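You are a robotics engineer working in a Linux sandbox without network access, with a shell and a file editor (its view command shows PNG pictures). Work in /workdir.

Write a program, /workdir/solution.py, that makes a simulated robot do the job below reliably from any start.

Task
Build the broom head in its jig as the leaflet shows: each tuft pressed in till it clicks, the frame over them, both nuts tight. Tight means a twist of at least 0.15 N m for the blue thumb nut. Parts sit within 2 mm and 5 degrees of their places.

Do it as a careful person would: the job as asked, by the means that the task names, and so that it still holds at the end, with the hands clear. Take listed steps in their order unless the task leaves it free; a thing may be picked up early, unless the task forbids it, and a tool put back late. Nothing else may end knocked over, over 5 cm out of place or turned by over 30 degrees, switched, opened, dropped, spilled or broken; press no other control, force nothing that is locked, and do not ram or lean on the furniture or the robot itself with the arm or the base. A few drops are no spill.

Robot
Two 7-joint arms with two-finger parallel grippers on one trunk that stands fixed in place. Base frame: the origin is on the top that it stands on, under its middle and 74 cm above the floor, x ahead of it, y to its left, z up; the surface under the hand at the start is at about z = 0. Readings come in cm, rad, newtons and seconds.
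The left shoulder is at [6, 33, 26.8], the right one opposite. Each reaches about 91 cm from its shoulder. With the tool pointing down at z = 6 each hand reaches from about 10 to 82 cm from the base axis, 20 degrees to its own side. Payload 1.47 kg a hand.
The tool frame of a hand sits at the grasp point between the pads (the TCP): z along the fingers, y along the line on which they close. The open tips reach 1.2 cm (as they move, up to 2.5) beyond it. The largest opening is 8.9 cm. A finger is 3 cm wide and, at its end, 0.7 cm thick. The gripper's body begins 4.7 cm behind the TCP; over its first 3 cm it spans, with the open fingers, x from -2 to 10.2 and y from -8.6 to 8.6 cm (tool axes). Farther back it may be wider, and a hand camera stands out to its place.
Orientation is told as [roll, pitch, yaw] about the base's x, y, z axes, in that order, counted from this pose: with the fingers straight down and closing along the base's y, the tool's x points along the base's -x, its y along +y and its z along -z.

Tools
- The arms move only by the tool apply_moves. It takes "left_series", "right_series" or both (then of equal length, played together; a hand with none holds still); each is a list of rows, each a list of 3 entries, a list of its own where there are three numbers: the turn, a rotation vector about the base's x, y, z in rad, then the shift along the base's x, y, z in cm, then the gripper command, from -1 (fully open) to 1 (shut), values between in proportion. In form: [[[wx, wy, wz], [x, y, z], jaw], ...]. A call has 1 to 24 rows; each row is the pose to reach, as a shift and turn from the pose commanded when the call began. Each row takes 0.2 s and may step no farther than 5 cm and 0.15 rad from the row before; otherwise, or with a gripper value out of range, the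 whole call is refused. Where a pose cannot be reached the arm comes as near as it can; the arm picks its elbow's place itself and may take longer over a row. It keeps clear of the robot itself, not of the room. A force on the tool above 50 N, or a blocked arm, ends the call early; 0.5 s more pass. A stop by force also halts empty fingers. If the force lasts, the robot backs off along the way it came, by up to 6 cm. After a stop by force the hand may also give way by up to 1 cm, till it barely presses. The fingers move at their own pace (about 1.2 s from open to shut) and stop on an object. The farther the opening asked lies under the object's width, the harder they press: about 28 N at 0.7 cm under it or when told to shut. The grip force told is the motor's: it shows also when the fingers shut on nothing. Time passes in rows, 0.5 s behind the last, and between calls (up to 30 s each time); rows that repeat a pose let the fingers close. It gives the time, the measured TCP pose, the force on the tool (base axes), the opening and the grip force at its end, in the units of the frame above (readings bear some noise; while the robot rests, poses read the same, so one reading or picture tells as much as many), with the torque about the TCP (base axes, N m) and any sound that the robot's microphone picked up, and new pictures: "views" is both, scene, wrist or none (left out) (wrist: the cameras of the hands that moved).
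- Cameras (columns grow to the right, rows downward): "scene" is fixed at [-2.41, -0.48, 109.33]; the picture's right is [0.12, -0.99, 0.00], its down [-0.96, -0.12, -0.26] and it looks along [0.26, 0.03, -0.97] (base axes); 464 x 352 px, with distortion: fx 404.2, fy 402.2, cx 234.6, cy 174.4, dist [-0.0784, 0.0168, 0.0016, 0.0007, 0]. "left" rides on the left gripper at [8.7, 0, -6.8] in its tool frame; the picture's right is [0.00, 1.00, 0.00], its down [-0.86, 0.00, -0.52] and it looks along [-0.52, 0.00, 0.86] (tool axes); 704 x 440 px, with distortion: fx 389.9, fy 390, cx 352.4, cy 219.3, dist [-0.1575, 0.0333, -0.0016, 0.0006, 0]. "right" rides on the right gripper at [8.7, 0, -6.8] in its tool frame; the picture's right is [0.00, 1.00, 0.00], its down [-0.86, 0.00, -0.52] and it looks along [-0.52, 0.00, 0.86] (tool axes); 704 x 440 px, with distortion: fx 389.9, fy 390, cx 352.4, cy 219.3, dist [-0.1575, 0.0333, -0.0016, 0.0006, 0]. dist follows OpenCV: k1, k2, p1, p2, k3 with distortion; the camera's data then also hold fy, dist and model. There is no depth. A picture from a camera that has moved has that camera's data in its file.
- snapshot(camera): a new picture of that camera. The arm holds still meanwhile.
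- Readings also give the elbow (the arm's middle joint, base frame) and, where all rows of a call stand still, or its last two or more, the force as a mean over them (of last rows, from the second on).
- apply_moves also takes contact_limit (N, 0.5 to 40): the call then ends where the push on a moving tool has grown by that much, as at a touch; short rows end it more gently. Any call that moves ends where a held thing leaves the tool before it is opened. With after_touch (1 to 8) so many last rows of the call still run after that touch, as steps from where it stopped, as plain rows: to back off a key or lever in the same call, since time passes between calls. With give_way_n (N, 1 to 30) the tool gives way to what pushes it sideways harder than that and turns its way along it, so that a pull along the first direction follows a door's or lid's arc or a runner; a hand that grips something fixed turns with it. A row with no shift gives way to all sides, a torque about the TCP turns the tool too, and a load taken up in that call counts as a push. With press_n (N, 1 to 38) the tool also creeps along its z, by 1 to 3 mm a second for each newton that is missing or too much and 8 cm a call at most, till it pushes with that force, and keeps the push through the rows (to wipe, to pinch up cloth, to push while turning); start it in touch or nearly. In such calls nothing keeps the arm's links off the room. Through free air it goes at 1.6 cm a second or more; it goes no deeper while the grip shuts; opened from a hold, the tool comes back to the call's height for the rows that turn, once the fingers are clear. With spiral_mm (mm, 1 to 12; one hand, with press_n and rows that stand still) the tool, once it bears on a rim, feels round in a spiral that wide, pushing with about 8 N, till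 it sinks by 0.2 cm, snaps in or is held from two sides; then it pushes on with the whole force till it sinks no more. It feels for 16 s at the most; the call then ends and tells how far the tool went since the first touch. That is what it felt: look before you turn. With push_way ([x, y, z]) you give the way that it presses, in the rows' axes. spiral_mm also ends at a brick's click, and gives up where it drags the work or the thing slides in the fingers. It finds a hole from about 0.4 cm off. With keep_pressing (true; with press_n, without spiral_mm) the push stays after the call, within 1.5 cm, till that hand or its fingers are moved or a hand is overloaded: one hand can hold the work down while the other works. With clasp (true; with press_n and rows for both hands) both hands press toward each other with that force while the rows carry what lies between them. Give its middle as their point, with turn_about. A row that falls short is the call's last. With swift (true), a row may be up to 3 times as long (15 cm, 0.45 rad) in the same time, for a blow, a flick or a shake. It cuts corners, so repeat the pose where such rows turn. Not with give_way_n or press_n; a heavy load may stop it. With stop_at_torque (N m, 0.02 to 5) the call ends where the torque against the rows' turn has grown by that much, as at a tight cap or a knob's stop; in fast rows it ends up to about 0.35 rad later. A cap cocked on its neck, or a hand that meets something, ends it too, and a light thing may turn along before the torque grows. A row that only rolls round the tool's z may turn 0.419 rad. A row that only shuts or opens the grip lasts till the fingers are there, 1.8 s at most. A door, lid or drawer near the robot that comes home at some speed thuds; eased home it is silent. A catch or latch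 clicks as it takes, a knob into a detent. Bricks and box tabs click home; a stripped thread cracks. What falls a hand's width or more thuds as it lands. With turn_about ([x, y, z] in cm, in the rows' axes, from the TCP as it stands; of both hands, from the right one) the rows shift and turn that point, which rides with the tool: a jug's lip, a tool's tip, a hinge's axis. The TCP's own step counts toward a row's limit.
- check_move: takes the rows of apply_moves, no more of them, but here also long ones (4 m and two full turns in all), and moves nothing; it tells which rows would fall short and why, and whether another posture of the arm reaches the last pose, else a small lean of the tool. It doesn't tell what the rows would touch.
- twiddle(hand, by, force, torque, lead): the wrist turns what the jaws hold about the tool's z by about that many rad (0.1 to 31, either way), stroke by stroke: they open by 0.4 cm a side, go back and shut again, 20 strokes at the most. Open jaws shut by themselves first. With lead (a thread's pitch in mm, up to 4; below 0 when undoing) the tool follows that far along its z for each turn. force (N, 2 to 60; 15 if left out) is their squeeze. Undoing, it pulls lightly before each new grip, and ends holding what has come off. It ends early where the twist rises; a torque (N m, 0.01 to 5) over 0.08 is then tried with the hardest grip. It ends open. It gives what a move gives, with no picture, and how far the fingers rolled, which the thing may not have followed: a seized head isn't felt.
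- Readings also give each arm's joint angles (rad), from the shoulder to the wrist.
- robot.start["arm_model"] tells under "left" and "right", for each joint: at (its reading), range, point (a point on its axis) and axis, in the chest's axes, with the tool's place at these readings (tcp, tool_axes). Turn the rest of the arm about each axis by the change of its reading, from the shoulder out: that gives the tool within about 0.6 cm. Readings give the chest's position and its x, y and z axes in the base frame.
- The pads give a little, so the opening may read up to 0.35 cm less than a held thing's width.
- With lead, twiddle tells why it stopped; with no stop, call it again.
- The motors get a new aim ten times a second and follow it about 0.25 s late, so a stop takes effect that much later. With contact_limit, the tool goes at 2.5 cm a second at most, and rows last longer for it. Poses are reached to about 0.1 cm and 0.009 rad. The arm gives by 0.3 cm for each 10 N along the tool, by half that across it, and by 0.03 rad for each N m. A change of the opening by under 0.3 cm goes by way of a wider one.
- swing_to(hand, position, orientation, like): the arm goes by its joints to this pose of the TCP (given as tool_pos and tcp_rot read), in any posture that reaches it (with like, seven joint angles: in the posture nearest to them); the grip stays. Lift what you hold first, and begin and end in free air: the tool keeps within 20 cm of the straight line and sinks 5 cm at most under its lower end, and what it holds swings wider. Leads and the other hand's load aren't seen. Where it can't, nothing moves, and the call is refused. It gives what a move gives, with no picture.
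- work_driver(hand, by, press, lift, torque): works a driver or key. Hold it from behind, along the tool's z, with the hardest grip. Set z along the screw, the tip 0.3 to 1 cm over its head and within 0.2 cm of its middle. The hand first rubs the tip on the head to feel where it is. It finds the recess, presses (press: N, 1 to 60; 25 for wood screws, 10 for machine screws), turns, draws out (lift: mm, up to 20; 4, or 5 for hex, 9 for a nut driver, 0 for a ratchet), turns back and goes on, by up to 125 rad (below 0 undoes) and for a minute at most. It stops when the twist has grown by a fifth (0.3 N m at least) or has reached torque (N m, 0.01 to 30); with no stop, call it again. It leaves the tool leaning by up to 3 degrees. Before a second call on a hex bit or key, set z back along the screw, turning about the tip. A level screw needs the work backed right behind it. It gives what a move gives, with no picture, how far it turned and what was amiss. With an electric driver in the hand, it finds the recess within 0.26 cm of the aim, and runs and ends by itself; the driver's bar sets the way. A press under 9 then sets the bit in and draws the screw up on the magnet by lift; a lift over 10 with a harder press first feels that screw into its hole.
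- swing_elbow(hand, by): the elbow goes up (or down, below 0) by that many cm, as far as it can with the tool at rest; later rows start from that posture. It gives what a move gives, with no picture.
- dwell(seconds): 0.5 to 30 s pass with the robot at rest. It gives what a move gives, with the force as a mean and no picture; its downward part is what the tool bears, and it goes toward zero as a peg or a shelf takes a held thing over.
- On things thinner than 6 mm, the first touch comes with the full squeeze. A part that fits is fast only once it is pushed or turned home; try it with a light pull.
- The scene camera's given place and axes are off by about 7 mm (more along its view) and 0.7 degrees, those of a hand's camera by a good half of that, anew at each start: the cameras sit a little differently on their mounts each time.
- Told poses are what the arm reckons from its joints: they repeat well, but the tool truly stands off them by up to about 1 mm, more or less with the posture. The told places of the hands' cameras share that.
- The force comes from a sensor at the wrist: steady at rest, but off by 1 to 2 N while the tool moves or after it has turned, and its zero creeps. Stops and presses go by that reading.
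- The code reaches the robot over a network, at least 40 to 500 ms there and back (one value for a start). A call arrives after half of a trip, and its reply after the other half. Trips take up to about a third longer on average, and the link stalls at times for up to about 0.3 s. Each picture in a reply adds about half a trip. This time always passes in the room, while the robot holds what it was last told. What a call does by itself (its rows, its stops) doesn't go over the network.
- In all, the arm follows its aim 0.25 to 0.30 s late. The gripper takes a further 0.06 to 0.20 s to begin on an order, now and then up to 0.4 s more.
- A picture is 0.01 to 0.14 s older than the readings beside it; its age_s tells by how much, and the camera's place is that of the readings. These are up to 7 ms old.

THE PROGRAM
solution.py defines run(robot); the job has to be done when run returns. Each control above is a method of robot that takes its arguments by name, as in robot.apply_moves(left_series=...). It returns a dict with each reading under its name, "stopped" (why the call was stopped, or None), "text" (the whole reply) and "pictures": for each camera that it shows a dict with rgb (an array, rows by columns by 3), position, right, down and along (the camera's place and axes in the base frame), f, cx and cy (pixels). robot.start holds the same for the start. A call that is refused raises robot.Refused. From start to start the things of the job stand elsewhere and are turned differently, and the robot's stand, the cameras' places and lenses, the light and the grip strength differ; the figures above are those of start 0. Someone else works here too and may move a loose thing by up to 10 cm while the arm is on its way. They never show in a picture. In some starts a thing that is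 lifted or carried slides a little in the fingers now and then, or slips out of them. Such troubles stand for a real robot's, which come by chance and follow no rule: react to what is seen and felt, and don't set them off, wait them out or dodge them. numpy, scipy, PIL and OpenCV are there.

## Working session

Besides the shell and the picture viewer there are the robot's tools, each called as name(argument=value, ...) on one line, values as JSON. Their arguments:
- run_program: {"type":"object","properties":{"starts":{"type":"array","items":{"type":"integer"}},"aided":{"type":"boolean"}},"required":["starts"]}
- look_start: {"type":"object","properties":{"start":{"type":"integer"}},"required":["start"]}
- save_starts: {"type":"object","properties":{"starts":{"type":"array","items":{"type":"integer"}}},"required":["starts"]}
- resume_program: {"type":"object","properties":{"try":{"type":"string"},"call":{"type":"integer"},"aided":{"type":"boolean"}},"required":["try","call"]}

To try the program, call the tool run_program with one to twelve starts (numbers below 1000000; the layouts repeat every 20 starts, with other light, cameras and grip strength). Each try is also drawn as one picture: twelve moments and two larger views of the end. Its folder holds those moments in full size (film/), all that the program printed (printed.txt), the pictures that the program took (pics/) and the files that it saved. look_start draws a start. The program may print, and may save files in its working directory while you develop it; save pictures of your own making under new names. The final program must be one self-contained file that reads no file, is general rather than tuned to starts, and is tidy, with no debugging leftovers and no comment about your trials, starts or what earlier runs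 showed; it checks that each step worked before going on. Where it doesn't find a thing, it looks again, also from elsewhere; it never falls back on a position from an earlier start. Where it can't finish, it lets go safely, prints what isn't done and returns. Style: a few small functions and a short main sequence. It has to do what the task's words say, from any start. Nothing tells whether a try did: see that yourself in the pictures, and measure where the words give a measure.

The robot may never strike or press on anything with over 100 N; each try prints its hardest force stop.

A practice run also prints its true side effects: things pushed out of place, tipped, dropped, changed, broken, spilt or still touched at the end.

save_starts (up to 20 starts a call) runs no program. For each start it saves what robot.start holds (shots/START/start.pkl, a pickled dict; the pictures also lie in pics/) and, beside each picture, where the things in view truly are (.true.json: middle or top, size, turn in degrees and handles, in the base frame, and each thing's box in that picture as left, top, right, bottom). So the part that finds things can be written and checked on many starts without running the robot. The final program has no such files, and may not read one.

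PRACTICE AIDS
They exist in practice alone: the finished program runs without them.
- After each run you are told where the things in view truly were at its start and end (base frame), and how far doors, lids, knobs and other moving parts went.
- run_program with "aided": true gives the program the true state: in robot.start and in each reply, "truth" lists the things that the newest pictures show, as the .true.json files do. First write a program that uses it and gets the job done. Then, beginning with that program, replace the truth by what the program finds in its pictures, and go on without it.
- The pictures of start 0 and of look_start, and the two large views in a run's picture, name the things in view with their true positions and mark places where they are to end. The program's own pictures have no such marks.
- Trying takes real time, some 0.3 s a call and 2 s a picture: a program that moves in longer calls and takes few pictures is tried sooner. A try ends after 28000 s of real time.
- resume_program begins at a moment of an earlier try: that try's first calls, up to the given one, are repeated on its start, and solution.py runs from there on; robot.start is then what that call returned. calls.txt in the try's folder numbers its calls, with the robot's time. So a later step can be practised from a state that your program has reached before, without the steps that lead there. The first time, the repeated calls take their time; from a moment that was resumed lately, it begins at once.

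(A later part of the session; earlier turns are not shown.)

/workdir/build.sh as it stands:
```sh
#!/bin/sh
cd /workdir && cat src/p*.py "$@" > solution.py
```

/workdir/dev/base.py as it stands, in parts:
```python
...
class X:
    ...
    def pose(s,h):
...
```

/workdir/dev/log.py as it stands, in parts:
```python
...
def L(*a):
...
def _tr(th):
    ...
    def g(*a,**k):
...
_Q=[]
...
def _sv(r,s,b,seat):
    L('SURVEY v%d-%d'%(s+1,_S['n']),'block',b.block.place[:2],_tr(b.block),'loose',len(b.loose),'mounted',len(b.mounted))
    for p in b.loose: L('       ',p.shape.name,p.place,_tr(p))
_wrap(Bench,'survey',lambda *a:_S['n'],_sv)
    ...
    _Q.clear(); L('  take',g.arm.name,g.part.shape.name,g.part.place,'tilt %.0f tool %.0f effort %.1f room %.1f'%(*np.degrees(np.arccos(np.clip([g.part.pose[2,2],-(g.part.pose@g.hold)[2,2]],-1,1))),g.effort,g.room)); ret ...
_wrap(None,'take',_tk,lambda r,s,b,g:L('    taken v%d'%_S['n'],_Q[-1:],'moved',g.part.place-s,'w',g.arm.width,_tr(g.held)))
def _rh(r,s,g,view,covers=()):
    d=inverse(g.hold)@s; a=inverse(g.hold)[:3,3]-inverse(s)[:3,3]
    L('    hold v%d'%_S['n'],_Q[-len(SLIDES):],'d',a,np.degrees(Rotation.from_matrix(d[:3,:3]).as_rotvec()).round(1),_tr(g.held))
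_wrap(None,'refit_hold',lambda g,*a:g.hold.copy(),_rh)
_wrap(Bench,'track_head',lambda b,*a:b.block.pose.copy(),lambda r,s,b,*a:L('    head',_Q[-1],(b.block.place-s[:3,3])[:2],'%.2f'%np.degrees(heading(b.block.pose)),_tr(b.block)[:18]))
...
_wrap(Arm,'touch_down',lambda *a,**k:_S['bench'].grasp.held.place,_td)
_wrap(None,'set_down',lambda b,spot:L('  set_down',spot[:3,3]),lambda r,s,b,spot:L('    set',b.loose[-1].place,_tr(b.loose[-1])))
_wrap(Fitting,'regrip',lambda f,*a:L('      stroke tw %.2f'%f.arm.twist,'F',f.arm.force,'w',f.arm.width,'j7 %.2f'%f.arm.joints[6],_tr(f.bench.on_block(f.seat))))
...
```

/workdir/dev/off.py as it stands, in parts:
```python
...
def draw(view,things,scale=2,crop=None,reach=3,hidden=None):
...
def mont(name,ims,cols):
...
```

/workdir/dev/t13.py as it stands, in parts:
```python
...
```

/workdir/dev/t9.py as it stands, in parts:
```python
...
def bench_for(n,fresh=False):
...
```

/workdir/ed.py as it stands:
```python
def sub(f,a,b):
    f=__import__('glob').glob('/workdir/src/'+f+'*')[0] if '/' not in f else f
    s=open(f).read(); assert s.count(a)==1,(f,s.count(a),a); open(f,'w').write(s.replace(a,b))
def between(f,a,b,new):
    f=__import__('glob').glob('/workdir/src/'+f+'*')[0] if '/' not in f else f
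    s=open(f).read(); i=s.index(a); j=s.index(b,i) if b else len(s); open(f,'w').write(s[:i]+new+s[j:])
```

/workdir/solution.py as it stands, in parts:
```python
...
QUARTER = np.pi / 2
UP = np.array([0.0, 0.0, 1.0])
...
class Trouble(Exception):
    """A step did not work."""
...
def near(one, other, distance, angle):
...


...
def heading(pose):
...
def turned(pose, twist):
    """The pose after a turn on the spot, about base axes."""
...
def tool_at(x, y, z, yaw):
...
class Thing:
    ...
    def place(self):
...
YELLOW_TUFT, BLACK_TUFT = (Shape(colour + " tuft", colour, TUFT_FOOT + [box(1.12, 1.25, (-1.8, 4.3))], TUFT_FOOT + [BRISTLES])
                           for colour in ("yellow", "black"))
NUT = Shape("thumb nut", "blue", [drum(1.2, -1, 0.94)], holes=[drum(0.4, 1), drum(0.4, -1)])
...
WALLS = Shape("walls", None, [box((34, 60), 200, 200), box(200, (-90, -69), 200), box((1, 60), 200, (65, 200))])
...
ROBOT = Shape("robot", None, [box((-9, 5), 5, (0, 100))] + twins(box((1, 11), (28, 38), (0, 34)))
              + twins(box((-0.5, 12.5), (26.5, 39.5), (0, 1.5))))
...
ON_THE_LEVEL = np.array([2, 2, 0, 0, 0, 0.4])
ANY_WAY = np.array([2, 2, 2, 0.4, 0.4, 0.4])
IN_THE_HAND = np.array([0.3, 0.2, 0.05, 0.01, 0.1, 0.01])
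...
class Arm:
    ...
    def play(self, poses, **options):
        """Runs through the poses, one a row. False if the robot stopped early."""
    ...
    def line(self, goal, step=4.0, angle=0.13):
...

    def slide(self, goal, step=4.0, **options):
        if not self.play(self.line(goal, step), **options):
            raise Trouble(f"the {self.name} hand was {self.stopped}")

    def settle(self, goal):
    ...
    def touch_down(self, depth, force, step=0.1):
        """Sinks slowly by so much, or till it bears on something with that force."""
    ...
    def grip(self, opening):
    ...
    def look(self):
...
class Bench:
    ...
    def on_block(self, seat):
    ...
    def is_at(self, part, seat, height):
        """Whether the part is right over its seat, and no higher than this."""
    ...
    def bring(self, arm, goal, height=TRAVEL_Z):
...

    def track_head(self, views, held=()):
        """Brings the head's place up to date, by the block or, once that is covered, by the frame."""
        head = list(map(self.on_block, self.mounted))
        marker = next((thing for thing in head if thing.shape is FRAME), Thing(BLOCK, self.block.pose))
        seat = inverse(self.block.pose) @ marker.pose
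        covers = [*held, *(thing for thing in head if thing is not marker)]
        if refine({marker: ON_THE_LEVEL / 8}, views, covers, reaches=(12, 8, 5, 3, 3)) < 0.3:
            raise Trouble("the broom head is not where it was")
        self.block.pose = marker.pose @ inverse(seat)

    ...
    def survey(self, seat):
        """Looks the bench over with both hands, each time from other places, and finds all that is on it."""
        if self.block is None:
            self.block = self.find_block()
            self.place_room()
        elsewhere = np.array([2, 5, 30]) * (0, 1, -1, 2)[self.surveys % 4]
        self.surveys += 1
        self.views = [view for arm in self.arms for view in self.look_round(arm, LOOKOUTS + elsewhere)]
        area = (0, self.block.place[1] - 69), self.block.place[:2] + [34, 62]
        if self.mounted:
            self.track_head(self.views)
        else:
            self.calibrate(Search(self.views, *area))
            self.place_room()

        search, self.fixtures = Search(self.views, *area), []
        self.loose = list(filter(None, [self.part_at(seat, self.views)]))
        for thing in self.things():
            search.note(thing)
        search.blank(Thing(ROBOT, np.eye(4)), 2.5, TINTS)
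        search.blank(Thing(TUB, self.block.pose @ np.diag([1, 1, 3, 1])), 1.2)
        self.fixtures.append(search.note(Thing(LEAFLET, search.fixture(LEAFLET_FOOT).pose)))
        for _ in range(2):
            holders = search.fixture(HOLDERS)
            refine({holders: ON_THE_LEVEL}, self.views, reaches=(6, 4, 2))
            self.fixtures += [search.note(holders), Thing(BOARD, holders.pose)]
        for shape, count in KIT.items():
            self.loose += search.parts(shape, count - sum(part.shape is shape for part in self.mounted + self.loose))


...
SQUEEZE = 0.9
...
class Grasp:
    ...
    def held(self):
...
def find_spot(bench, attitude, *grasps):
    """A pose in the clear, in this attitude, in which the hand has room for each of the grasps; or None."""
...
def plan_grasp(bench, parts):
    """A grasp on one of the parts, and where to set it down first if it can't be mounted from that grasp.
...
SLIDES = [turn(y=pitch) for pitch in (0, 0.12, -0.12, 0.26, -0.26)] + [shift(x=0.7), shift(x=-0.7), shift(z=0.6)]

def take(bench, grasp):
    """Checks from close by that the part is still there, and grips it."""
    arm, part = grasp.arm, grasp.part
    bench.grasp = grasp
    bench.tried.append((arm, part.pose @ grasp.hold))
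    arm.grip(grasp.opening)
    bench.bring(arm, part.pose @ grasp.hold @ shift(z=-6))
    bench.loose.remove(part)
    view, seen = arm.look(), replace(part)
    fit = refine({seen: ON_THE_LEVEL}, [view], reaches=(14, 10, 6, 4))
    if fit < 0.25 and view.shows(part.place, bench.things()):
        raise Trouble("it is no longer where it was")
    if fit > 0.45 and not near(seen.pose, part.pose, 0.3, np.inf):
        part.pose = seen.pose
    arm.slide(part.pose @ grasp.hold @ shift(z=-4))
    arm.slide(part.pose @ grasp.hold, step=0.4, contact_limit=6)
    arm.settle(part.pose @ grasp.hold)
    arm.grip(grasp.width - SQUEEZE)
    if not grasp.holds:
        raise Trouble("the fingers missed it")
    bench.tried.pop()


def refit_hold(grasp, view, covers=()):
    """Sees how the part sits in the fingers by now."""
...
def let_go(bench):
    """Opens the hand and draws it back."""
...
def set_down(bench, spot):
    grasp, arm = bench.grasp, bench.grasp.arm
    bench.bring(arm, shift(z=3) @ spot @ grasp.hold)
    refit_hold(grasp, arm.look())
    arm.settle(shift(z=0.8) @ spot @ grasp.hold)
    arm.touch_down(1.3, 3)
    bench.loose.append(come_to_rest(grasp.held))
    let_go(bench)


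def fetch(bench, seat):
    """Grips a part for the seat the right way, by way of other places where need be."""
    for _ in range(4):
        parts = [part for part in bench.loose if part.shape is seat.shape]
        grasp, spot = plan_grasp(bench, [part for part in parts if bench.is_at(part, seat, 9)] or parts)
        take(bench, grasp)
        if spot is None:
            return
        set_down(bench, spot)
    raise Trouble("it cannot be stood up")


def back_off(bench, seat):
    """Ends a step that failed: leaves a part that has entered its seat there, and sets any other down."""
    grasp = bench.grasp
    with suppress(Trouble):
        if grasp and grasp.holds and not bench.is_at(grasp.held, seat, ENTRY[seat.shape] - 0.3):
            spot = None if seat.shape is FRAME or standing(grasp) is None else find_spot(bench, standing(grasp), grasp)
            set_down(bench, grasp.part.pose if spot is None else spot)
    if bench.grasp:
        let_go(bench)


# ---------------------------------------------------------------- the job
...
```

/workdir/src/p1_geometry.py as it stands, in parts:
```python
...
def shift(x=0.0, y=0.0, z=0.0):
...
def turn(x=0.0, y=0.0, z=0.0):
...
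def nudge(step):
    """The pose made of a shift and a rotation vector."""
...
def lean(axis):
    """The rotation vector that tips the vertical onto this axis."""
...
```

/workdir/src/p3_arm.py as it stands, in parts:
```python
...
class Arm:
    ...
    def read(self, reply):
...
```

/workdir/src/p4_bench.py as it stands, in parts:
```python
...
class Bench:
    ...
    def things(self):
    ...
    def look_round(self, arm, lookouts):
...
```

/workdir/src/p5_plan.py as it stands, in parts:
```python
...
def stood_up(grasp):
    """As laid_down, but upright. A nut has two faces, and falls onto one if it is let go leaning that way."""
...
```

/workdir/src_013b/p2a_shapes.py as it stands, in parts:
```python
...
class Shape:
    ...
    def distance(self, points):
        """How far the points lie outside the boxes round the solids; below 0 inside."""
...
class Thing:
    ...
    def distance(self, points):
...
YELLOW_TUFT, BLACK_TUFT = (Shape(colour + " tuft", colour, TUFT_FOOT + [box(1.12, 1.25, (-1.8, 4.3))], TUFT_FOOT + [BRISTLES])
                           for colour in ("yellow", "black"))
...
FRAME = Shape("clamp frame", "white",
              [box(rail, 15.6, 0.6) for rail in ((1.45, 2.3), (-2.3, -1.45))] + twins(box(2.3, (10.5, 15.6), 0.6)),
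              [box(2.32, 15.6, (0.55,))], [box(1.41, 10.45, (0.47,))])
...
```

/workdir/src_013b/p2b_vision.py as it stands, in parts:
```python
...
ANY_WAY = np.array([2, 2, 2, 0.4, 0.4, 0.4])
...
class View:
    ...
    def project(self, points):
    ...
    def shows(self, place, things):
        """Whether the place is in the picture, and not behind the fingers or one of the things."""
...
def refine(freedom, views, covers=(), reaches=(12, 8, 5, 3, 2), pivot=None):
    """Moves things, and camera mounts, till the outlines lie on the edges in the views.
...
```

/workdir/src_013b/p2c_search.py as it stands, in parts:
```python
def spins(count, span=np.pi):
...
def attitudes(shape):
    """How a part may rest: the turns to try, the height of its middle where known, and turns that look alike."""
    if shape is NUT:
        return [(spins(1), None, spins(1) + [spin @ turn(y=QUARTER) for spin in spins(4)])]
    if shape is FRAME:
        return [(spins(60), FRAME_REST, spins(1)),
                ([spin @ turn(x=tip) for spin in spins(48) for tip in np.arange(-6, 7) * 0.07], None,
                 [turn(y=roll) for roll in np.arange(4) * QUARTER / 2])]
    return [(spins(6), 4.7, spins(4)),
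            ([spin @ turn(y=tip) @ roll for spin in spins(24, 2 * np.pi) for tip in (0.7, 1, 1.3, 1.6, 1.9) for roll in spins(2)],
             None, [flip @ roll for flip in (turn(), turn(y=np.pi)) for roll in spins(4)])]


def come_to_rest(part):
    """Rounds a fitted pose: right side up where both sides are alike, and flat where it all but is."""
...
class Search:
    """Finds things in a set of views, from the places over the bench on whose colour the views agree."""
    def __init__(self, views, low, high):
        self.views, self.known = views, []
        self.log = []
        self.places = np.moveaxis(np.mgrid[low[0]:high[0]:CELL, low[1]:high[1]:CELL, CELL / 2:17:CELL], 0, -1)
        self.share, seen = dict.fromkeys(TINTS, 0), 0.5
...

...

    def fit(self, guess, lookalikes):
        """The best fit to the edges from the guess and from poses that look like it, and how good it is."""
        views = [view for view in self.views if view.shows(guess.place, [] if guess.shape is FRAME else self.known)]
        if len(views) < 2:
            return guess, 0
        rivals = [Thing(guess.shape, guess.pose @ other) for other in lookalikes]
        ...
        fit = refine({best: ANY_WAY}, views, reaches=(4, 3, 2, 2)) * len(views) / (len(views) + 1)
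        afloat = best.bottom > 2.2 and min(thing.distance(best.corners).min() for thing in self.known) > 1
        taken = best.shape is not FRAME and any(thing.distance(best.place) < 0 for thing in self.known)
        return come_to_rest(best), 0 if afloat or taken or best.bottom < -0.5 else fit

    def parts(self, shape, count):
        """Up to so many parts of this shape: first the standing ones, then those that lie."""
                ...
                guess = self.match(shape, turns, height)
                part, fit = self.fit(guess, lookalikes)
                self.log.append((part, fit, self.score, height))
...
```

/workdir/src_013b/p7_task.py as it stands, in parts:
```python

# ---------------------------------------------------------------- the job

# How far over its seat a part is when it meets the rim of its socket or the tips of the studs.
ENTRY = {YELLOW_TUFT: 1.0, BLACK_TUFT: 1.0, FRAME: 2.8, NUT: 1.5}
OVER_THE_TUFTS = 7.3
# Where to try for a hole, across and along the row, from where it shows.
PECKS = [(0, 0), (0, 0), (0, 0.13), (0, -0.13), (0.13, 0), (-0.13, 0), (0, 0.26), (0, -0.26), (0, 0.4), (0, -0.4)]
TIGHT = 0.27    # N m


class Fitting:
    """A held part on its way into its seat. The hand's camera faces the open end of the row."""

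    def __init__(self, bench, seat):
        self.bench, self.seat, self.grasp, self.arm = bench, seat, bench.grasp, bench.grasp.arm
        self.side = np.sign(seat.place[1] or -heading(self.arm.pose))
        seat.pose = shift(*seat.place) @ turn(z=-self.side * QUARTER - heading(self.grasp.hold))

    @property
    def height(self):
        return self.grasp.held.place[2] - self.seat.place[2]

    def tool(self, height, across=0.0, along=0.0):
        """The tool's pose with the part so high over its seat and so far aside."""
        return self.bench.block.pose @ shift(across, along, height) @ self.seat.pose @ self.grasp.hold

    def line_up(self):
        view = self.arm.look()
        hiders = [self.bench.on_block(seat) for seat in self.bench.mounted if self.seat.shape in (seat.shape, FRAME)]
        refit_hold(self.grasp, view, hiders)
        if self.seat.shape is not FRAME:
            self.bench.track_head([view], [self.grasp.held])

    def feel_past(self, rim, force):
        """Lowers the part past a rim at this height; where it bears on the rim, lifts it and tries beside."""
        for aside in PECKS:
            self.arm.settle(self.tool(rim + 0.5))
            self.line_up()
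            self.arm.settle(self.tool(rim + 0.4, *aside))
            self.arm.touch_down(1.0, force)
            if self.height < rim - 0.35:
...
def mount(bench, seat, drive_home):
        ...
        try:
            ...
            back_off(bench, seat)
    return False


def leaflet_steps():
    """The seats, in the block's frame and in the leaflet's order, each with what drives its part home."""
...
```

```bash
cd /workdir && cat > dev/t14.py <<'EOF'
__name__='x'
exec(open('/workdir/dev/t9.py').read())
S=[]
_i=Search.__init__
def i2(self,*a): _i(self,*a); S.append(self)
Search.__init__=i2
for n in map(int,sys.argv[1:]):
    b,T=bench_for(n,True)
    print([ (t['centre'],t['tilt']) for t in T if 'black br' in t['name']])
    for p,fit,sc,h in S[-1].log:
        if p.shape is BLACK_TUFT: print(p.place,p.pose[:3,2],'%.2f %.2f'%(fit,sc),h)
EOF
python3 dev/t14.py 13 14; python3 dev/t13.py 14 29.8 33 2.5
```

```text
[([47.5, 17.1, 1.2], 90), ([33.6, 34.1, 2.7], 73), ([40.7, 29.2, 5.2], 0), ([32.2, 13.7, 5.2], 0)]
[40.56 29.28  5.2 ] [-0. -0.  1.] 0.63 0.68 4.7
[32.09 13.79  5.2 ] [ 0. -0.  1.] 0.60 0.63 4.7
[42.12 31.26  4.41] [-0.08 -0.05  1.  ] 0.06 0.43 4.7
[38.6  26.71  3.75] [0.09 0.24 0.97] 0.00 0.33 4.7
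[38.61 -8.85  5.07] [0.19 0.06 0.98] 0.15 0.32 4.7
[38.03 -5.75  5.2 ] [-0. -0.  1.] 0.14 0.35 4.7
[37.94 -2.14  5.2 ] [-0. -0.  1.] 0.15 0.37 4.7
[ 37.89 -12.08   5.2 ] [-0.  0.  1.] 0.16 0.34 4.7
[ 38.29 -16.35   2.26] [ 0.05 -0.08  1.  ] 0.00 0.33 4.7
[ 37.98 -18.99   5.11] [-0.02 -0.11  0.99] 0.16 0.32 4.7
[47.46 17.14  1.13] [ 0.94 -0.35 -0.  ] 0.60 0.74 None
[33.92 34.12  1.43] [ 0.31  0.93 -0.19] 0.00 0.61 None
[34.51 35.55  5.26] [-0.16  0.7  -0.69] 0.12 0.55 None
[ -0.17 -20.95   9.45] [0.37 0.91 0.2 ] 0.00 0.46 None
[60.94 13.05 15.36] [ 0.82 -0.47 -0.32] 0.00 0.45 None
[ 0.8  15.68 15.53] [-0.   -0.95 -0.32] 0.00 0.44 None
[10.2   3.25 15.27] [-0.1   0.98 -0.16] 0.00 0.44 None
[ 7.17 -9.2  16.24] [-0.94  0.35  0.02] 0.00 0.43 None
[([29.8, 33.0, 2.5], 79), ([29.8, 58.0, 4.3], 0), ([17.1, 36.5, 4.3], 0), ([27.0, 53.5, 5.2], 0)]
[17.09 36.53  4.3 ] [-0. -0.  1.] 0.73 0.70 4.7
[26.97 53.54  5.2 ] [ 0. -0.  1.] 0.61 0.58 4.7
[29.82 58.06  4.3 ] [ 0. -0.  1.] 0.57 0.49 4.7
[28.76 30.04  5.05] [0.05 0.12 0.99] 0.14 0.33 4.7
[29.85 32.85  5.74] [-0.  0.  1.] 0.17 0.34 4.7
[28.48 56.44  3.72] [ 0.08 -0.01  1.  ] 0.00 0.30 4.7
[38.25 23.77  5.  ] [ 0.06 -0.12  0.99] 0.15 0.29 4.7
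[38.09 13.99  5.08] [ 0.01 -0.12  0.99] 0.16 0.28 4.7
[38.35 16.85  5.09] [ 0.09 -0.04  0.99] 0.16 0.31 4.7
[38.27 20.25  5.2 ] [ 0. -0.  1.] 0.15 0.30 4.7
[29.11 30.91  3.12] [ 0.26  0.88 -0.39] 0.23 0.61 None
[ 9.33 -0.31 11.73] [0.2  0.66 0.73] 0.20 0.54 None
[56.86 -9.84 14.91] [-0.42 -0.73  0.54] 0.00 0.48 None
[ 2.   -9.06 14.9 ] [ 0.83 -0.48  0.27] 0.00 0.47 None
[ 4.27  8.39 14.9 ] [ 0.93 -0.25  0.27] 0.00 0.46 None
[ 3.44  7.86 10.58] [-0.96 -0.09 -0.28] 0.00 0.46 None
[ 2.25 11.57 13.74] [0.56 0.32 0.76] 0.00 0.47 None
```

View /workdir/v/a.png

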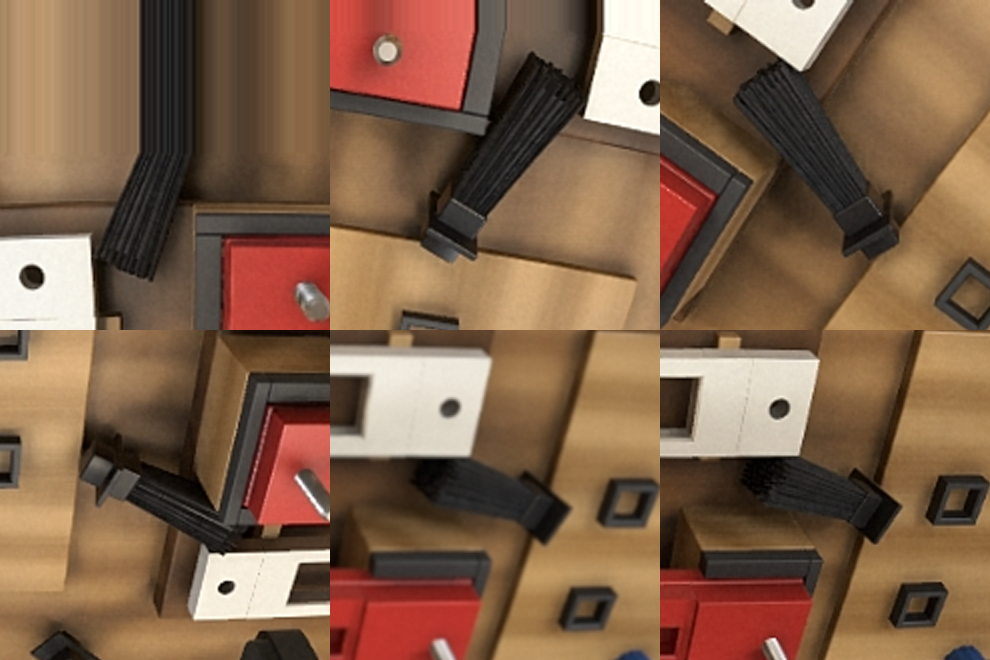

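```bash
cd /workdir && python3 - <<'EOF'
from ed import *
sub('p2c','''             None, [flip @ roll for flip in (turn(), turn(y=np.pi)) for roll in spins(4)])]''','''             None, [flip @ roll @ shift(z=z) for flip in (turn(), turn(y=np.pi)) for roll in spins(4) for z in (0, 1.7, -1.7)])]''')
sub('p2c','''        if len(views) < 2:
            return guess, 0''','''        if len(views) < 2 or self.afloat(guess, 2):
            return guess, 0''')
sub('p2c','''        afloat = best.bottom > 2.2 and min(thing.distance(best.corners).min() for thing in self.known) > 1
''','')
sub('p2c','0 if afloat or taken','0 if self.afloat(best, 1) or taken')
sub('p2c','''    def fit(self, guess''','''    def afloat(self, part, gap):
        return min(thing.distance(part.corners).min() for thing in self.known) > gap and part.bottom > gap + 1.2

    def fit(self, guess''')
EOF
python3 dev/t14.py 13 14 | grep -v "4.7$"; python3 dev/t13.py 13 33.6 34.1 2.7
```

```text
[([47.5, 17.1, 1.2], 90), ([33.6, 34.1, 2.7], 73), ([40.7, 29.2, 5.2], 0), ([32.2, 13.7, 5.2], 0)]
[47.46 17.14  1.13] [ 0.94 -0.35 -0.  ] 0.60 0.74 None
[33.92 34.12  1.43] [ 0.31  0.93 -0.19] 0.00 0.61 None
[34.7  34.56  5.68] [-0.14  0.77 -0.62] 0.13 0.55 None
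[  0.58 -19.99   9.58] [0.25 0.93 0.27] 0.00 0.46 None
[60.94 13.05 15.36] [ 0.82 -0.47 -0.32] 0.00 0.45 None
[ 0.8  15.68 15.53] [-0.   -0.95 -0.32] 0.00 0.44 None
[10.18  2.77 14.86] [-0.47  0.82 -0.32] 0.00 0.44 None
[ 4.09 -7.65 15.89] [ 0.91 -0.38  0.14] 0.13 0.43 None
[([29.8, 33.0, 2.5], 79), ([29.8, 58.0, 4.3], 0), ([17.1, 36.5, 4.3], 0), ([27.0, 53.5, 5.2], 0)]
[29.42 32.33  2.7 ] [ 0.35  0.83 -0.43] 0.29 0.61 None
[ 8.35 -1.67 10.57] [0.27 0.65 0.71] 0.21 0.54 None
[56.86 -9.84 14.91] [-0.42 -0.73  0.54] 0.00 0.48 None
[ 2.   -9.06 14.9 ] [ 0.83 -0.48  0.27] 0.00 0.47 None
[ 4.27  8.39 14.9 ] [ 0.93 -0.25  0.27] 0.00 0.46 None
[ 5.27  8.49 12.59] [0.97 0.1  0.21] 0.00 0.46 None
[ 2.25 11.57 13.74] [0.56 0.32 0.76] 0.00 0.47 None
```

View /workdir/v/a.png

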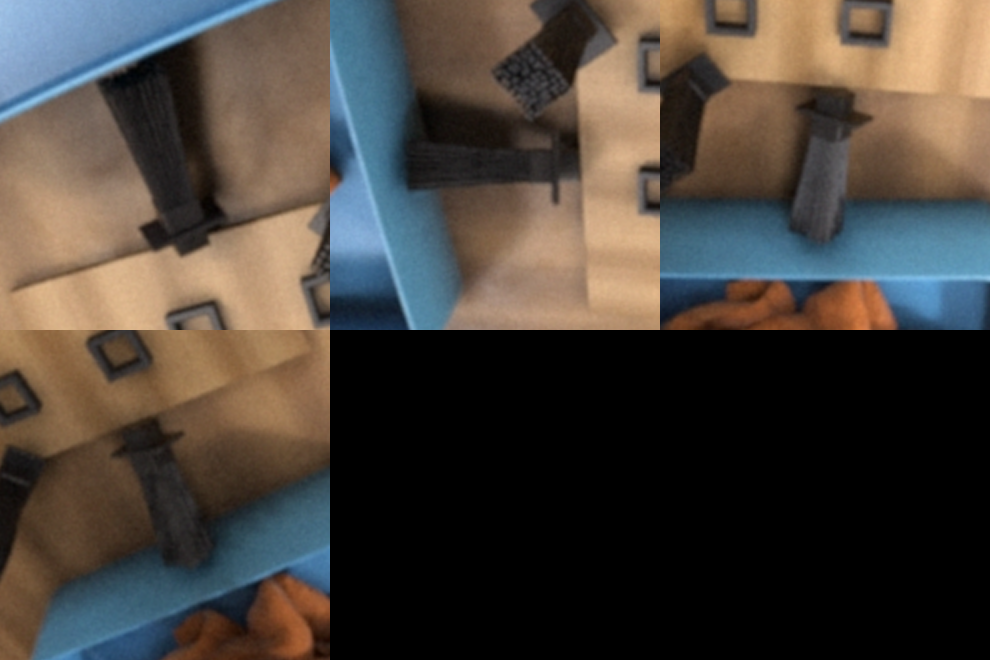

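```bash
cd /workdir && cat > dev/t15.py <<'EOF'
__name__='x'
exec(open('/workdir/dev/t9.py').read())
ims=[]
for n,c,ax in((14,[29.8,33,2.5],[-.42,-.89,.19]),(13,[33.6,34.1,2.7],[.08,.95,.29])):
    b,T=bench_for(n); views=b.look_round(b.arms[0],0)+b.look_round(b.arms[1],0)
    ax=np.array(ax)/np.linalg.norm(ax); c=np.array(c)
    vs=[v for v in views if v.shows(c,b.things())]; print(len(vs),len([v for v in views if v.shows(c,[])]))
    best=None
    for roll in spins(8):
        t=Thing(BLACK_TUFT,shift(*c)@turn(*lean(ax))@roll)
        q=refine({t:ANY_WAY},vs,reaches=(8,8,6,4,3)); q2=refine({t:ANY_WAY},vs,reaches=(4,3,2,2)); print('%.2f %.2f'%(q,q2),t.place,t.pose[:3,2],t.pose[:3,1])
        if best is None or q2>best[0]: best=q2,t
    t=best[1]
    for v in (vs*4)[:4]:
        ims.append(draw(v,[t],2,250))
    for v in (vs*4)[:4]:
        m=cv2.resize((v.colours['black']*255).astype(np.uint8),None,fx=2,fy=2)
        ims.append(cv2.cvtColor(cv2.getRectSubPix(m,(250,250),tuple(map(float,v.project(t.place)*2)))[::-1,::-1],cv2.COLOR_GRAY2BGR))
mont('a',ims,4)
EOF
python3 dev/t15.py
```

```text
9 11
0.69 0.61 [29.78 33.04  2.44] [-0.37 -0.91  0.21] [0.01 0.22 0.97]
0.47 0.37 [29.82 33.08  2.56] [-0.35 -0.9   0.26] [-0.5   0.41  0.76]
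0.49 0.43 [29.76 33.05  2.42] [-0.36 -0.91  0.19] [-0.93  0.37 -0.04]
0.50 0.43 [29.76 33.05  2.43] [-0.36 -0.91  0.19] [-0.93  0.36 -0.04]
0.44 0.35 [29.81 33.07  2.57] [-0.35 -0.91  0.24] [-0.81  0.16 -0.56]
0.45 0.36 [29.83 33.09  2.56] [-0.35 -0.9   0.25] [-0.81  0.16 -0.56]
0.69 0.61 [29.77 33.04  2.44] [-0.37 -0.91  0.21] [-0.02 -0.22 -0.98]
0.70 0.61 [29.78 33.04  2.45] [-0.37 -0.91  0.21] [-0.01 -0.22 -0.97]
4 4
0.37 0.30 [33.68 34.16  2.55] [0.17 0.92 0.36] [ 0.11  0.35 -0.93]
0.44 0.39 [33.47 34.12  2.67] [0.15 0.93 0.33] [-0.41  0.36 -0.84]
0.46 0.42 [33.48 34.11  2.69] [0.16 0.93 0.33] [-0.5   0.36 -0.79]
0.44 0.37 [33.74 34.16  2.61] [0.17 0.93 0.32] [-0.83  0.31 -0.46]
0.53 0.48 [33.49 34.21  2.68] [0.16 0.94 0.29] [-0.9   0.02  0.43]
0.53 0.48 [33.49 34.21  2.68] [0.16 0.94 0.29] [-0.9   0.02  0.42]
0.53 0.48 [33.49 34.21  2.68] [0.16 0.94 0.29] [-0.9   0.02  0.43]
0.38 0.30 [33.77 34.13  2.67] [0.18 0.94 0.3 ] [-0.27 -0.25  0.93]
```

View /workdir/v/a.png

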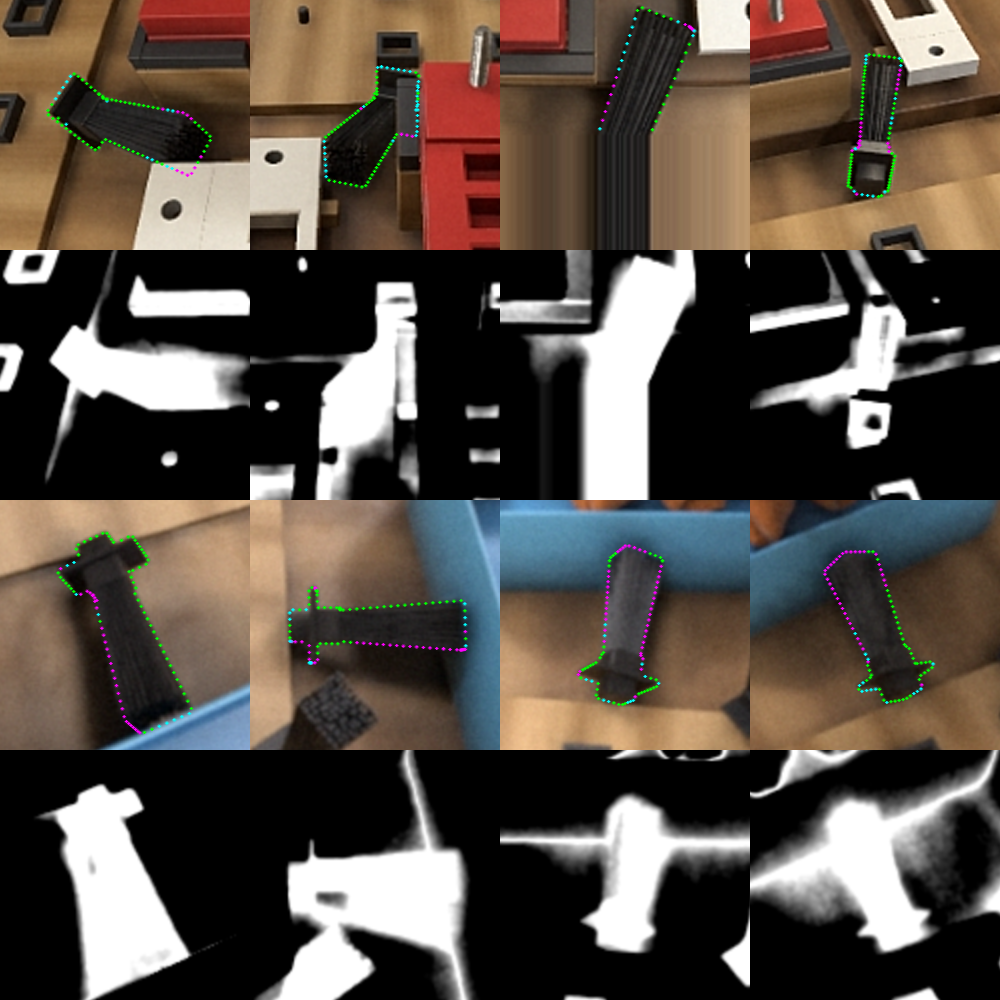

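```bash
cd /workdir && python3 - <<'EOF'
from ed import *
sub('p2c','''[flip @ roll @ shift(z=z) for flip in (turn(), turn(y=np.pi)) for roll in spins(4) for z in (0, 1.7, -1.7)])]''','''[flip @ roll for flip in (turn(), turn(y=np.pi)) for roll in spins(4)])]''')
between('p2c','    def afloat','    def parts','''    def possible(self, part, slack=0.0):
        """Whether the part rests on something, and is neither in the bench nor in another thing."""
        borne = part.bottom < 2.2 + slack or any(thing.distance(part.corners).min() < 1 + slack for thing in self.known)
        apart = part.shape is FRAME or all(thing.distance(part.place) > -slack for thing in self.known)
        return borne and apart and part.bottom > -0.5 - slack

    def fit(self, guess, lookalikes, rounds):
        """The best fit to the edges from the guess and from poses round it, and how good it is."""
        views = [view for view in self.views if view.shows(guess.place, [] if guess.shape is FRAME else self.known)]
        best, record = guess, 0
        if len(views) < 2 or not self.possible(guess, slack=1):
            return best, record
        for jolt in [0] + [np.array([0.7, 0.7, 1.2, 0.2, 0.2, 0.2])] * (rounds - 1):
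            for rival in [Thing(best.shape, best.pose @ other @ nudge(self.dice.normal(size=6) * jolt)) for other in lookalikes]:
                fit = refine({rival: ANY_WAY}, views, reaches=(8, 8, 6, 4, 3)) * self.possible(rival)
                if fit > record:
                    best, record = rival, fit
            if record > 0.62:
                break
        fit = refine({best: ANY_WAY}, views, reaches=(4, 3, 2, 2)) * self.possible(best)
        return come_to_rest(best), fit * len(views) / (len(views) + 1)

''')
sub('p2c','self.fit(guess, lookalikes)','self.fit(guess, lookalikes, rounds=1 if height else 6)')
sub('p2c','''        self.log = []
''','''        self.dice = np.random.default_rng(0)
        self.log = []
''')
EOF
python3 dev/t14.py 13 14 | grep -v "4.7$"; cat dev/t8.py | head -40
```

```text
[([47.5, 17.1, 1.2], 90), ([33.6, 34.1, 2.7], 73), ([40.7, 29.2, 5.2], 0), ([32.2, 13.7, 5.2], 0)]
[47.46 17.14  1.13] [ 0.94 -0.35 -0.  ] 0.60 0.74 None
[33.49 34.21  2.68] [0.16 0.94 0.29] 0.39 0.61 None
[34.75 34.83  6.15] [-0.26  0.62 -0.74] 0.13 0.55 None
[  0.58 -19.99   9.58] [0.25 0.93 0.27] 0.00 0.46 None
[60.94 13.05 15.36] [ 0.82 -0.47 -0.32] 0.00 0.45 None
[ 0.8  15.68 15.53] [-0.   -0.95 -0.32] 0.00 0.44 None
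[10.18  2.77 14.86] [-0.47  0.82 -0.32] 0.00 0.44 None
[ 5.37 -6.32 20.32] [ 0.77 -0.64  0.04] 0.35 0.43 None
[([29.8, 33.0, 2.5], 79), ([29.8, 58.0, 4.3], 0), ([17.1, 36.5, 4.3], 0), ([27.0, 53.5, 5.2], 0)]
[29.77 33.03  2.45] [-0.37 -0.91  0.21] 0.50 0.61 None
exec(open('/workdir/dev/off.py').read())
R=[]
for n in map(int,sys.argv[1:]):
    views,mounts,T=load(n); block,frame,q,B=calib(views,mounts,T)
    V=pickle.load(open(FILES[n],'rb'))
    for a,sl in(('left',slice(0,8)),('right',slice(8,16))):
        vs=views[sl]; im=np.median([v.rgb[...,0] for v in vs],0); v=vs[0]; tool=V[sl][0]['pose']
        # tip row and inner corner columns of both pads, against prediction
        out=[]
        for s in(1,-1):
            for p,d in(([1.6,s*4.8,1.2],[0,-1.]),([-1.6,s*4.44,-.5],[-s*1.,0]),([0,s*4.44,1.2],[-s*1.,0])):
                uv=v.project(moved(tool,p)); t=np.arange(-22,23,.25); pr=sample(im.astype(np.float32),(uv+t[:,None]*d)[None])[0]
                g=ndimage.gaussian_filter1d(pr,4,order=1); out.append(t[g.argmax()])
        R.append(out); print(n,a[0],'%.2f'%q,mounts[a].place,np.round(out,1))
```

```bash
cd /workdir && python3 - <<'EOF'
from ed import *
sub('p2c','''        borne = part.bottom < 2.2 + slack or any(thing.distance(part.corners).min() < 1 + slack for thing in self.known)
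''','''        borne = any(thing.distance(part.corners).min() < 1.2 + slack
                    for thing in self.known if thing.shape not in (ROBOT, WALLS))
''')
between('p6','def take','def slid','''def take(bench, grasp):
    """Checks from close by that the part is still there, and grips it."""
    arm, part, tool = grasp.arm, grasp.part, grasp.part.pose @ grasp.hold
    bench.grasp = grasp
    arm.failures.append(tool)
    arm.grip(grasp.opening)
    bench.bring(arm, tool @ shift(z=-6))
    bench.loose.remove(part)
    view, seen = arm.look(), replace(part)
    fit = refine({seen: ON_THE_LEVEL / 4}, [view], reaches=(10, 6, 4))
    if view.shows(part.place, bench.things()) and (fit < 0.25 or not near(seen.pose, part.pose, 0.6, np.inf)):
        raise Trouble("it is no longer where it was")
    arm.slide(tool @ shift(z=-4))
    arm.slide(tool, step=0.4, contact_limit=6)
    arm.settle(tool)
    arm.grip(grasp.width - SQUEEZE)
    if not grasp.holds:
        raise Trouble("the fingers missed it")
    arm.failures.pop()


''')
sub('p6','''    bench.loose.append(come_to_rest(grasp.held))
''','')
between('p6','def fetch','def back_off','''def fetch(bench, seat):
    """Grips a part for the seat the right way, by way of other places where need be."""
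    for _ in range(4):
        grasp, spot = plan_grasp(bench, seat)
        take(bench, grasp)
        if spot is None:
            return
        set_down(bench, spot)
        bench.survey(seat)
    raise Trouble("it cannot be stood up")


''')
between('p6','def back_off',None,'''def back_off(bench, seat):
    """Ends a step that failed: leaves a part that has entered its seat there, and sets any other down."""
    grasp = bench.grasp
    with suppress(Trouble):
        if grasp and grasp.holds and not bench.is_at(grasp.held, seat, ENTRY[seat.shape] - 0.3):
            spot = None if seat.shape is FRAME else find_spot(bench, stood_up(grasp), [grasp], bench.arms)
            set_down(bench, grasp.part.pose if spot is None else spot)
    if bench.grasp:
        let_go(bench)

''')
sub('p4','''    def track_head(self, views, held=()):''','''    def track_head(self, views, freedom, held=()):''')
sub('p4','refine({marker: ON_THE_LEVEL / 8}, views','refine({marker: freedom}, views')
sub('p4','self.track_head(self.views)','self.track_head(self.views, ON_THE_LEVEL / 8)')
sub('p2b','ANY_WAY =','ACROSS_THE_ROW = np.array([0.25, 0, 0, 0, 0, 0.01])\nANY_WAY =')
open('src/p7_task.py','w').write('''
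# ---------------------------------------------------------------- the job

# How far over its seat a part is when it meets the rim of its socket or the tips of the studs.
ENTRY = {YELLOW_TUFT: 0.9, BLACK_TUFT: 0.9, FRAME: 2.8, NUT: 1.5}
OVER_THE_TUFTS = 7.3
# Where to try for a hole, across and along the row, from where it shows.
PECKS = [(0, 0), (0, 0), (0, 0.14), (0, -0.14), (0.12, 0.07), (-0.12, -0.07), (0.12, -0.07), (-0.12, 0.07),
         (0, 0.28), (0, -0.28), (0, 0.42), (0, -0.42)]
TIGHT = 0.27    # N m
WRIST_RANGE = 2.95


class Fitting:
    """A held part on its way into its seat. The hand's camera faces the open end of the row."""

    def __init__(self, bench, seat):
        self.bench, self.seat, self.grasp, self.arm = bench, seat, bench.grasp, bench.grasp.arm
        self.entered = bench.is_at(self.grasp.held, seat, ENTRY[seat.shape] - 0.3)
        self.side = np.sign(-heading(self.arm.pose) if self.entered or seat.shape is FRAME else seat.place[1])
        seat.pose = shift(*seat.place) @ turn(z=-self.side * QUARTER - heading(self.grasp.hold))

    @property
    def height(self):
        return self.grasp.held.place[2] - self.seat.place[2]

    def tool(self, height, across=0.0, along=0.0):
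        """The tool's pose with the part so high over its seat and so far aside."""
        return self.bench.block.pose @ shift(across, along, height) @ self.seat.pose @ self.grasp.hold

    def line_up(self):
        view = self.arm.look()
        hiders = [self.bench.on_block(seat) for seat in self.bench.mounted if self.seat.shape in (seat.shape, FRAME)]
        refit_hold(self.grasp, view, hiders)
        if self.seat.shape is not FRAME:
            self.bench.track_head([view], ACROSS_THE_ROW, [self.grasp.held])

    def feel_past(self, rim, force, lookout=(0.5, 0, 0)):
        """Lowers the part past a rim at this height; where it bears on the rim, lifts it and tries beside."""
        for aside in PECKS:
            self.arm.settle(shift(z=rim) @ self.tool(*lookout))
            self.line_up()
            self.arm.settle(self.tool(rim + lookout[0], *aside))
            self.arm.settle(self.tool(rim + 0.5, *aside))
            self.arm.touch_down(1.15, force)
            if self.height < rim - 0.45:
                return
            if self.seat.shape is not FRAME:
                self.grasp.hold = shift(z=self.height - rim) @ self.grasp.hold
            self.arm.slide(shift(z=0.6) @ self.arm.pose)
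        raise Trouble("it does not go in")

    def offer(self, *rims):
        """Carries the frame or a nut over and starts it onto the studs."""
        if not self.entered:
            self.bench.bring(self.arm, self.tool(rims[0] + 2.5), height=21)
            self.line_up()
            for rim in rims:
                self.feel_past(rim, 4)

    def press(self):
        """Presses a tuft in till it clicks. It is lined up beside its socket, where its plug shows best."""
        clicks, lookout = self.arm.clicks, (2.5, 0, 2 * self.side)
        if not self.entered:
            self.bench.bring(self.arm, shift(z=1) @ self.tool(*lookout), height=25)
        for again in range(3):
            if again or not self.entered:
                self.feel_past(ENTRY[self.seat.shape], 7, lookout)
            for force in (10, 18):
                self.arm.touch_down(self.height + 0.6, force)
                if self.arm.clicks > clicks:
                    return
            self.arm.slide(shift(z=1.5) @ self.arm.pose, step=0.2, contact_limit=6)
        raise Trouble("it does not click")

    def lower(self):
        """Lowers the frame over the tufts onto the block."""
        self.offer(OVER_THE_TUFTS, ENTRY[FRAME])
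        self.arm.touch_down(self.height + 0.5, 6, step=0.15)
        if self.height > 0.5:
            raise Trouble("it sticks above the block")

    def regrip(self, axis, yaw):
        self.arm.grip(self.grasp.width + 0.9)
        goal = tool_at(*axis[:2], self.seat.place[2] + 1.8, yaw)
        self.arm.play(self.arm.line(goal, angle=0.4), swift=True)
        self.arm.grip(self.grasp.width - SQUEEZE)
        if not self.grasp.holds:
            raise Trouble("it came off the stud")

    def screw(self):
        """Runs a nut down in quarter turns, which keep the fingers clear of the tufts, and tightens it."""
        self.offer(ENTRY[NUT])
        arm, axis, snug = self.arm, self.grasp.held.place, False
        stops = heading(arm.pose) - arm.side * arm.joints[6] + np.array([-WRIST_RANGE, WRIST_RANGE])
        start, finish = np.clip(heading(self.bench.block.pose) + QUARTER * (np.array([0.5, -0.5]) - self.side), *stops)
        for _ in range(int(20 * np.pi / max(start - finish, 0.5))):
            self.regrip(axis, start)
            slack, end = arm.twist, shift(z=-0.08) @ turned(arm.pose, (finish - start) * UP)
            snug = snug or not arm.play(arm.line(end, angle=0.2), swift=True, stop_at_torque=0.1)
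            for pose in arm.line(end, angle=0.05) if snug else []:
                arm.play([pose], swift=True)
                if arm.twist - slack > TIGHT:
                    return
            snug = arm.twist - slack > 0.08
        raise Trouble("it does not get tight")


def mount(bench, seat, drive_home):
    """Fetches a part and fits it. After a mishap, looks the bench over and tries again."""
    for attempt in range(10):
        try:
            if attempt or not bench.mounted or seat.shape is FRAME:
                bench.survey(seat)
            fetch(bench, seat)
            drive_home(Fitting(bench, seat))
            bench.mounted.append(seat)
            let_go(bench)
            return True
        except Trouble as trouble:
            print(f"Trouble with a {seat.shape.name}: {trouble}")
            back_off(bench, seat)
    return False


'''+open('src/p7_task.py').read().split('    return False\n\n\n')[1])
sub('dev/log.py',"_Q[-len(SLIDES):]","_Q[0],max(_Q),len(_Q)//17")
sub('dev/log.py',"lambda g,*a:g.hold.copy()","lambda g,*a:(_Q.clear(),g.hold.copy())[1]")
sub('dev/log.py',",lambda r,s,b,spot:L('    set',b.loose[-1].place,_tr(b.loose[-1])))",")")
sub('dev/log.py',"'moved',g.part.place-s,","")
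sub('dev/log.py',"    for p in b.loose: L('       ',p.shape.name,p.place,_tr(p))","    for p in b.loose: L('       *',p.shape.name,p.place,_tr(p))")
EOF
tail -25 src/p7_task.py; ./build.sh dev/log.py && python3 -c "import solution" && python3 -m pyflakes solution.py 2>/dev/null | head
```

```text
Traceback (most recent call last):
  File "<stdin>", line 183, in <module>
IndexError: list index out of range
Traceback (most recent call last):
  File "<string>", line 1, in <module>
    import solution
  File "/workdir/solution.py", line 1063, in <module>
    _wrap(Fitting,'regrip',lambda f,*a:L('      stroke tw %.2f'%f.arm.twist,'F',f.arm.force,'w',f.arm.width,'j7 %.2f'%f.arm.joints[6],_tr(f.bench.on_block(f.seat))))
          ^^^^^^^
NameError: name 'Fitting' is not defined
```

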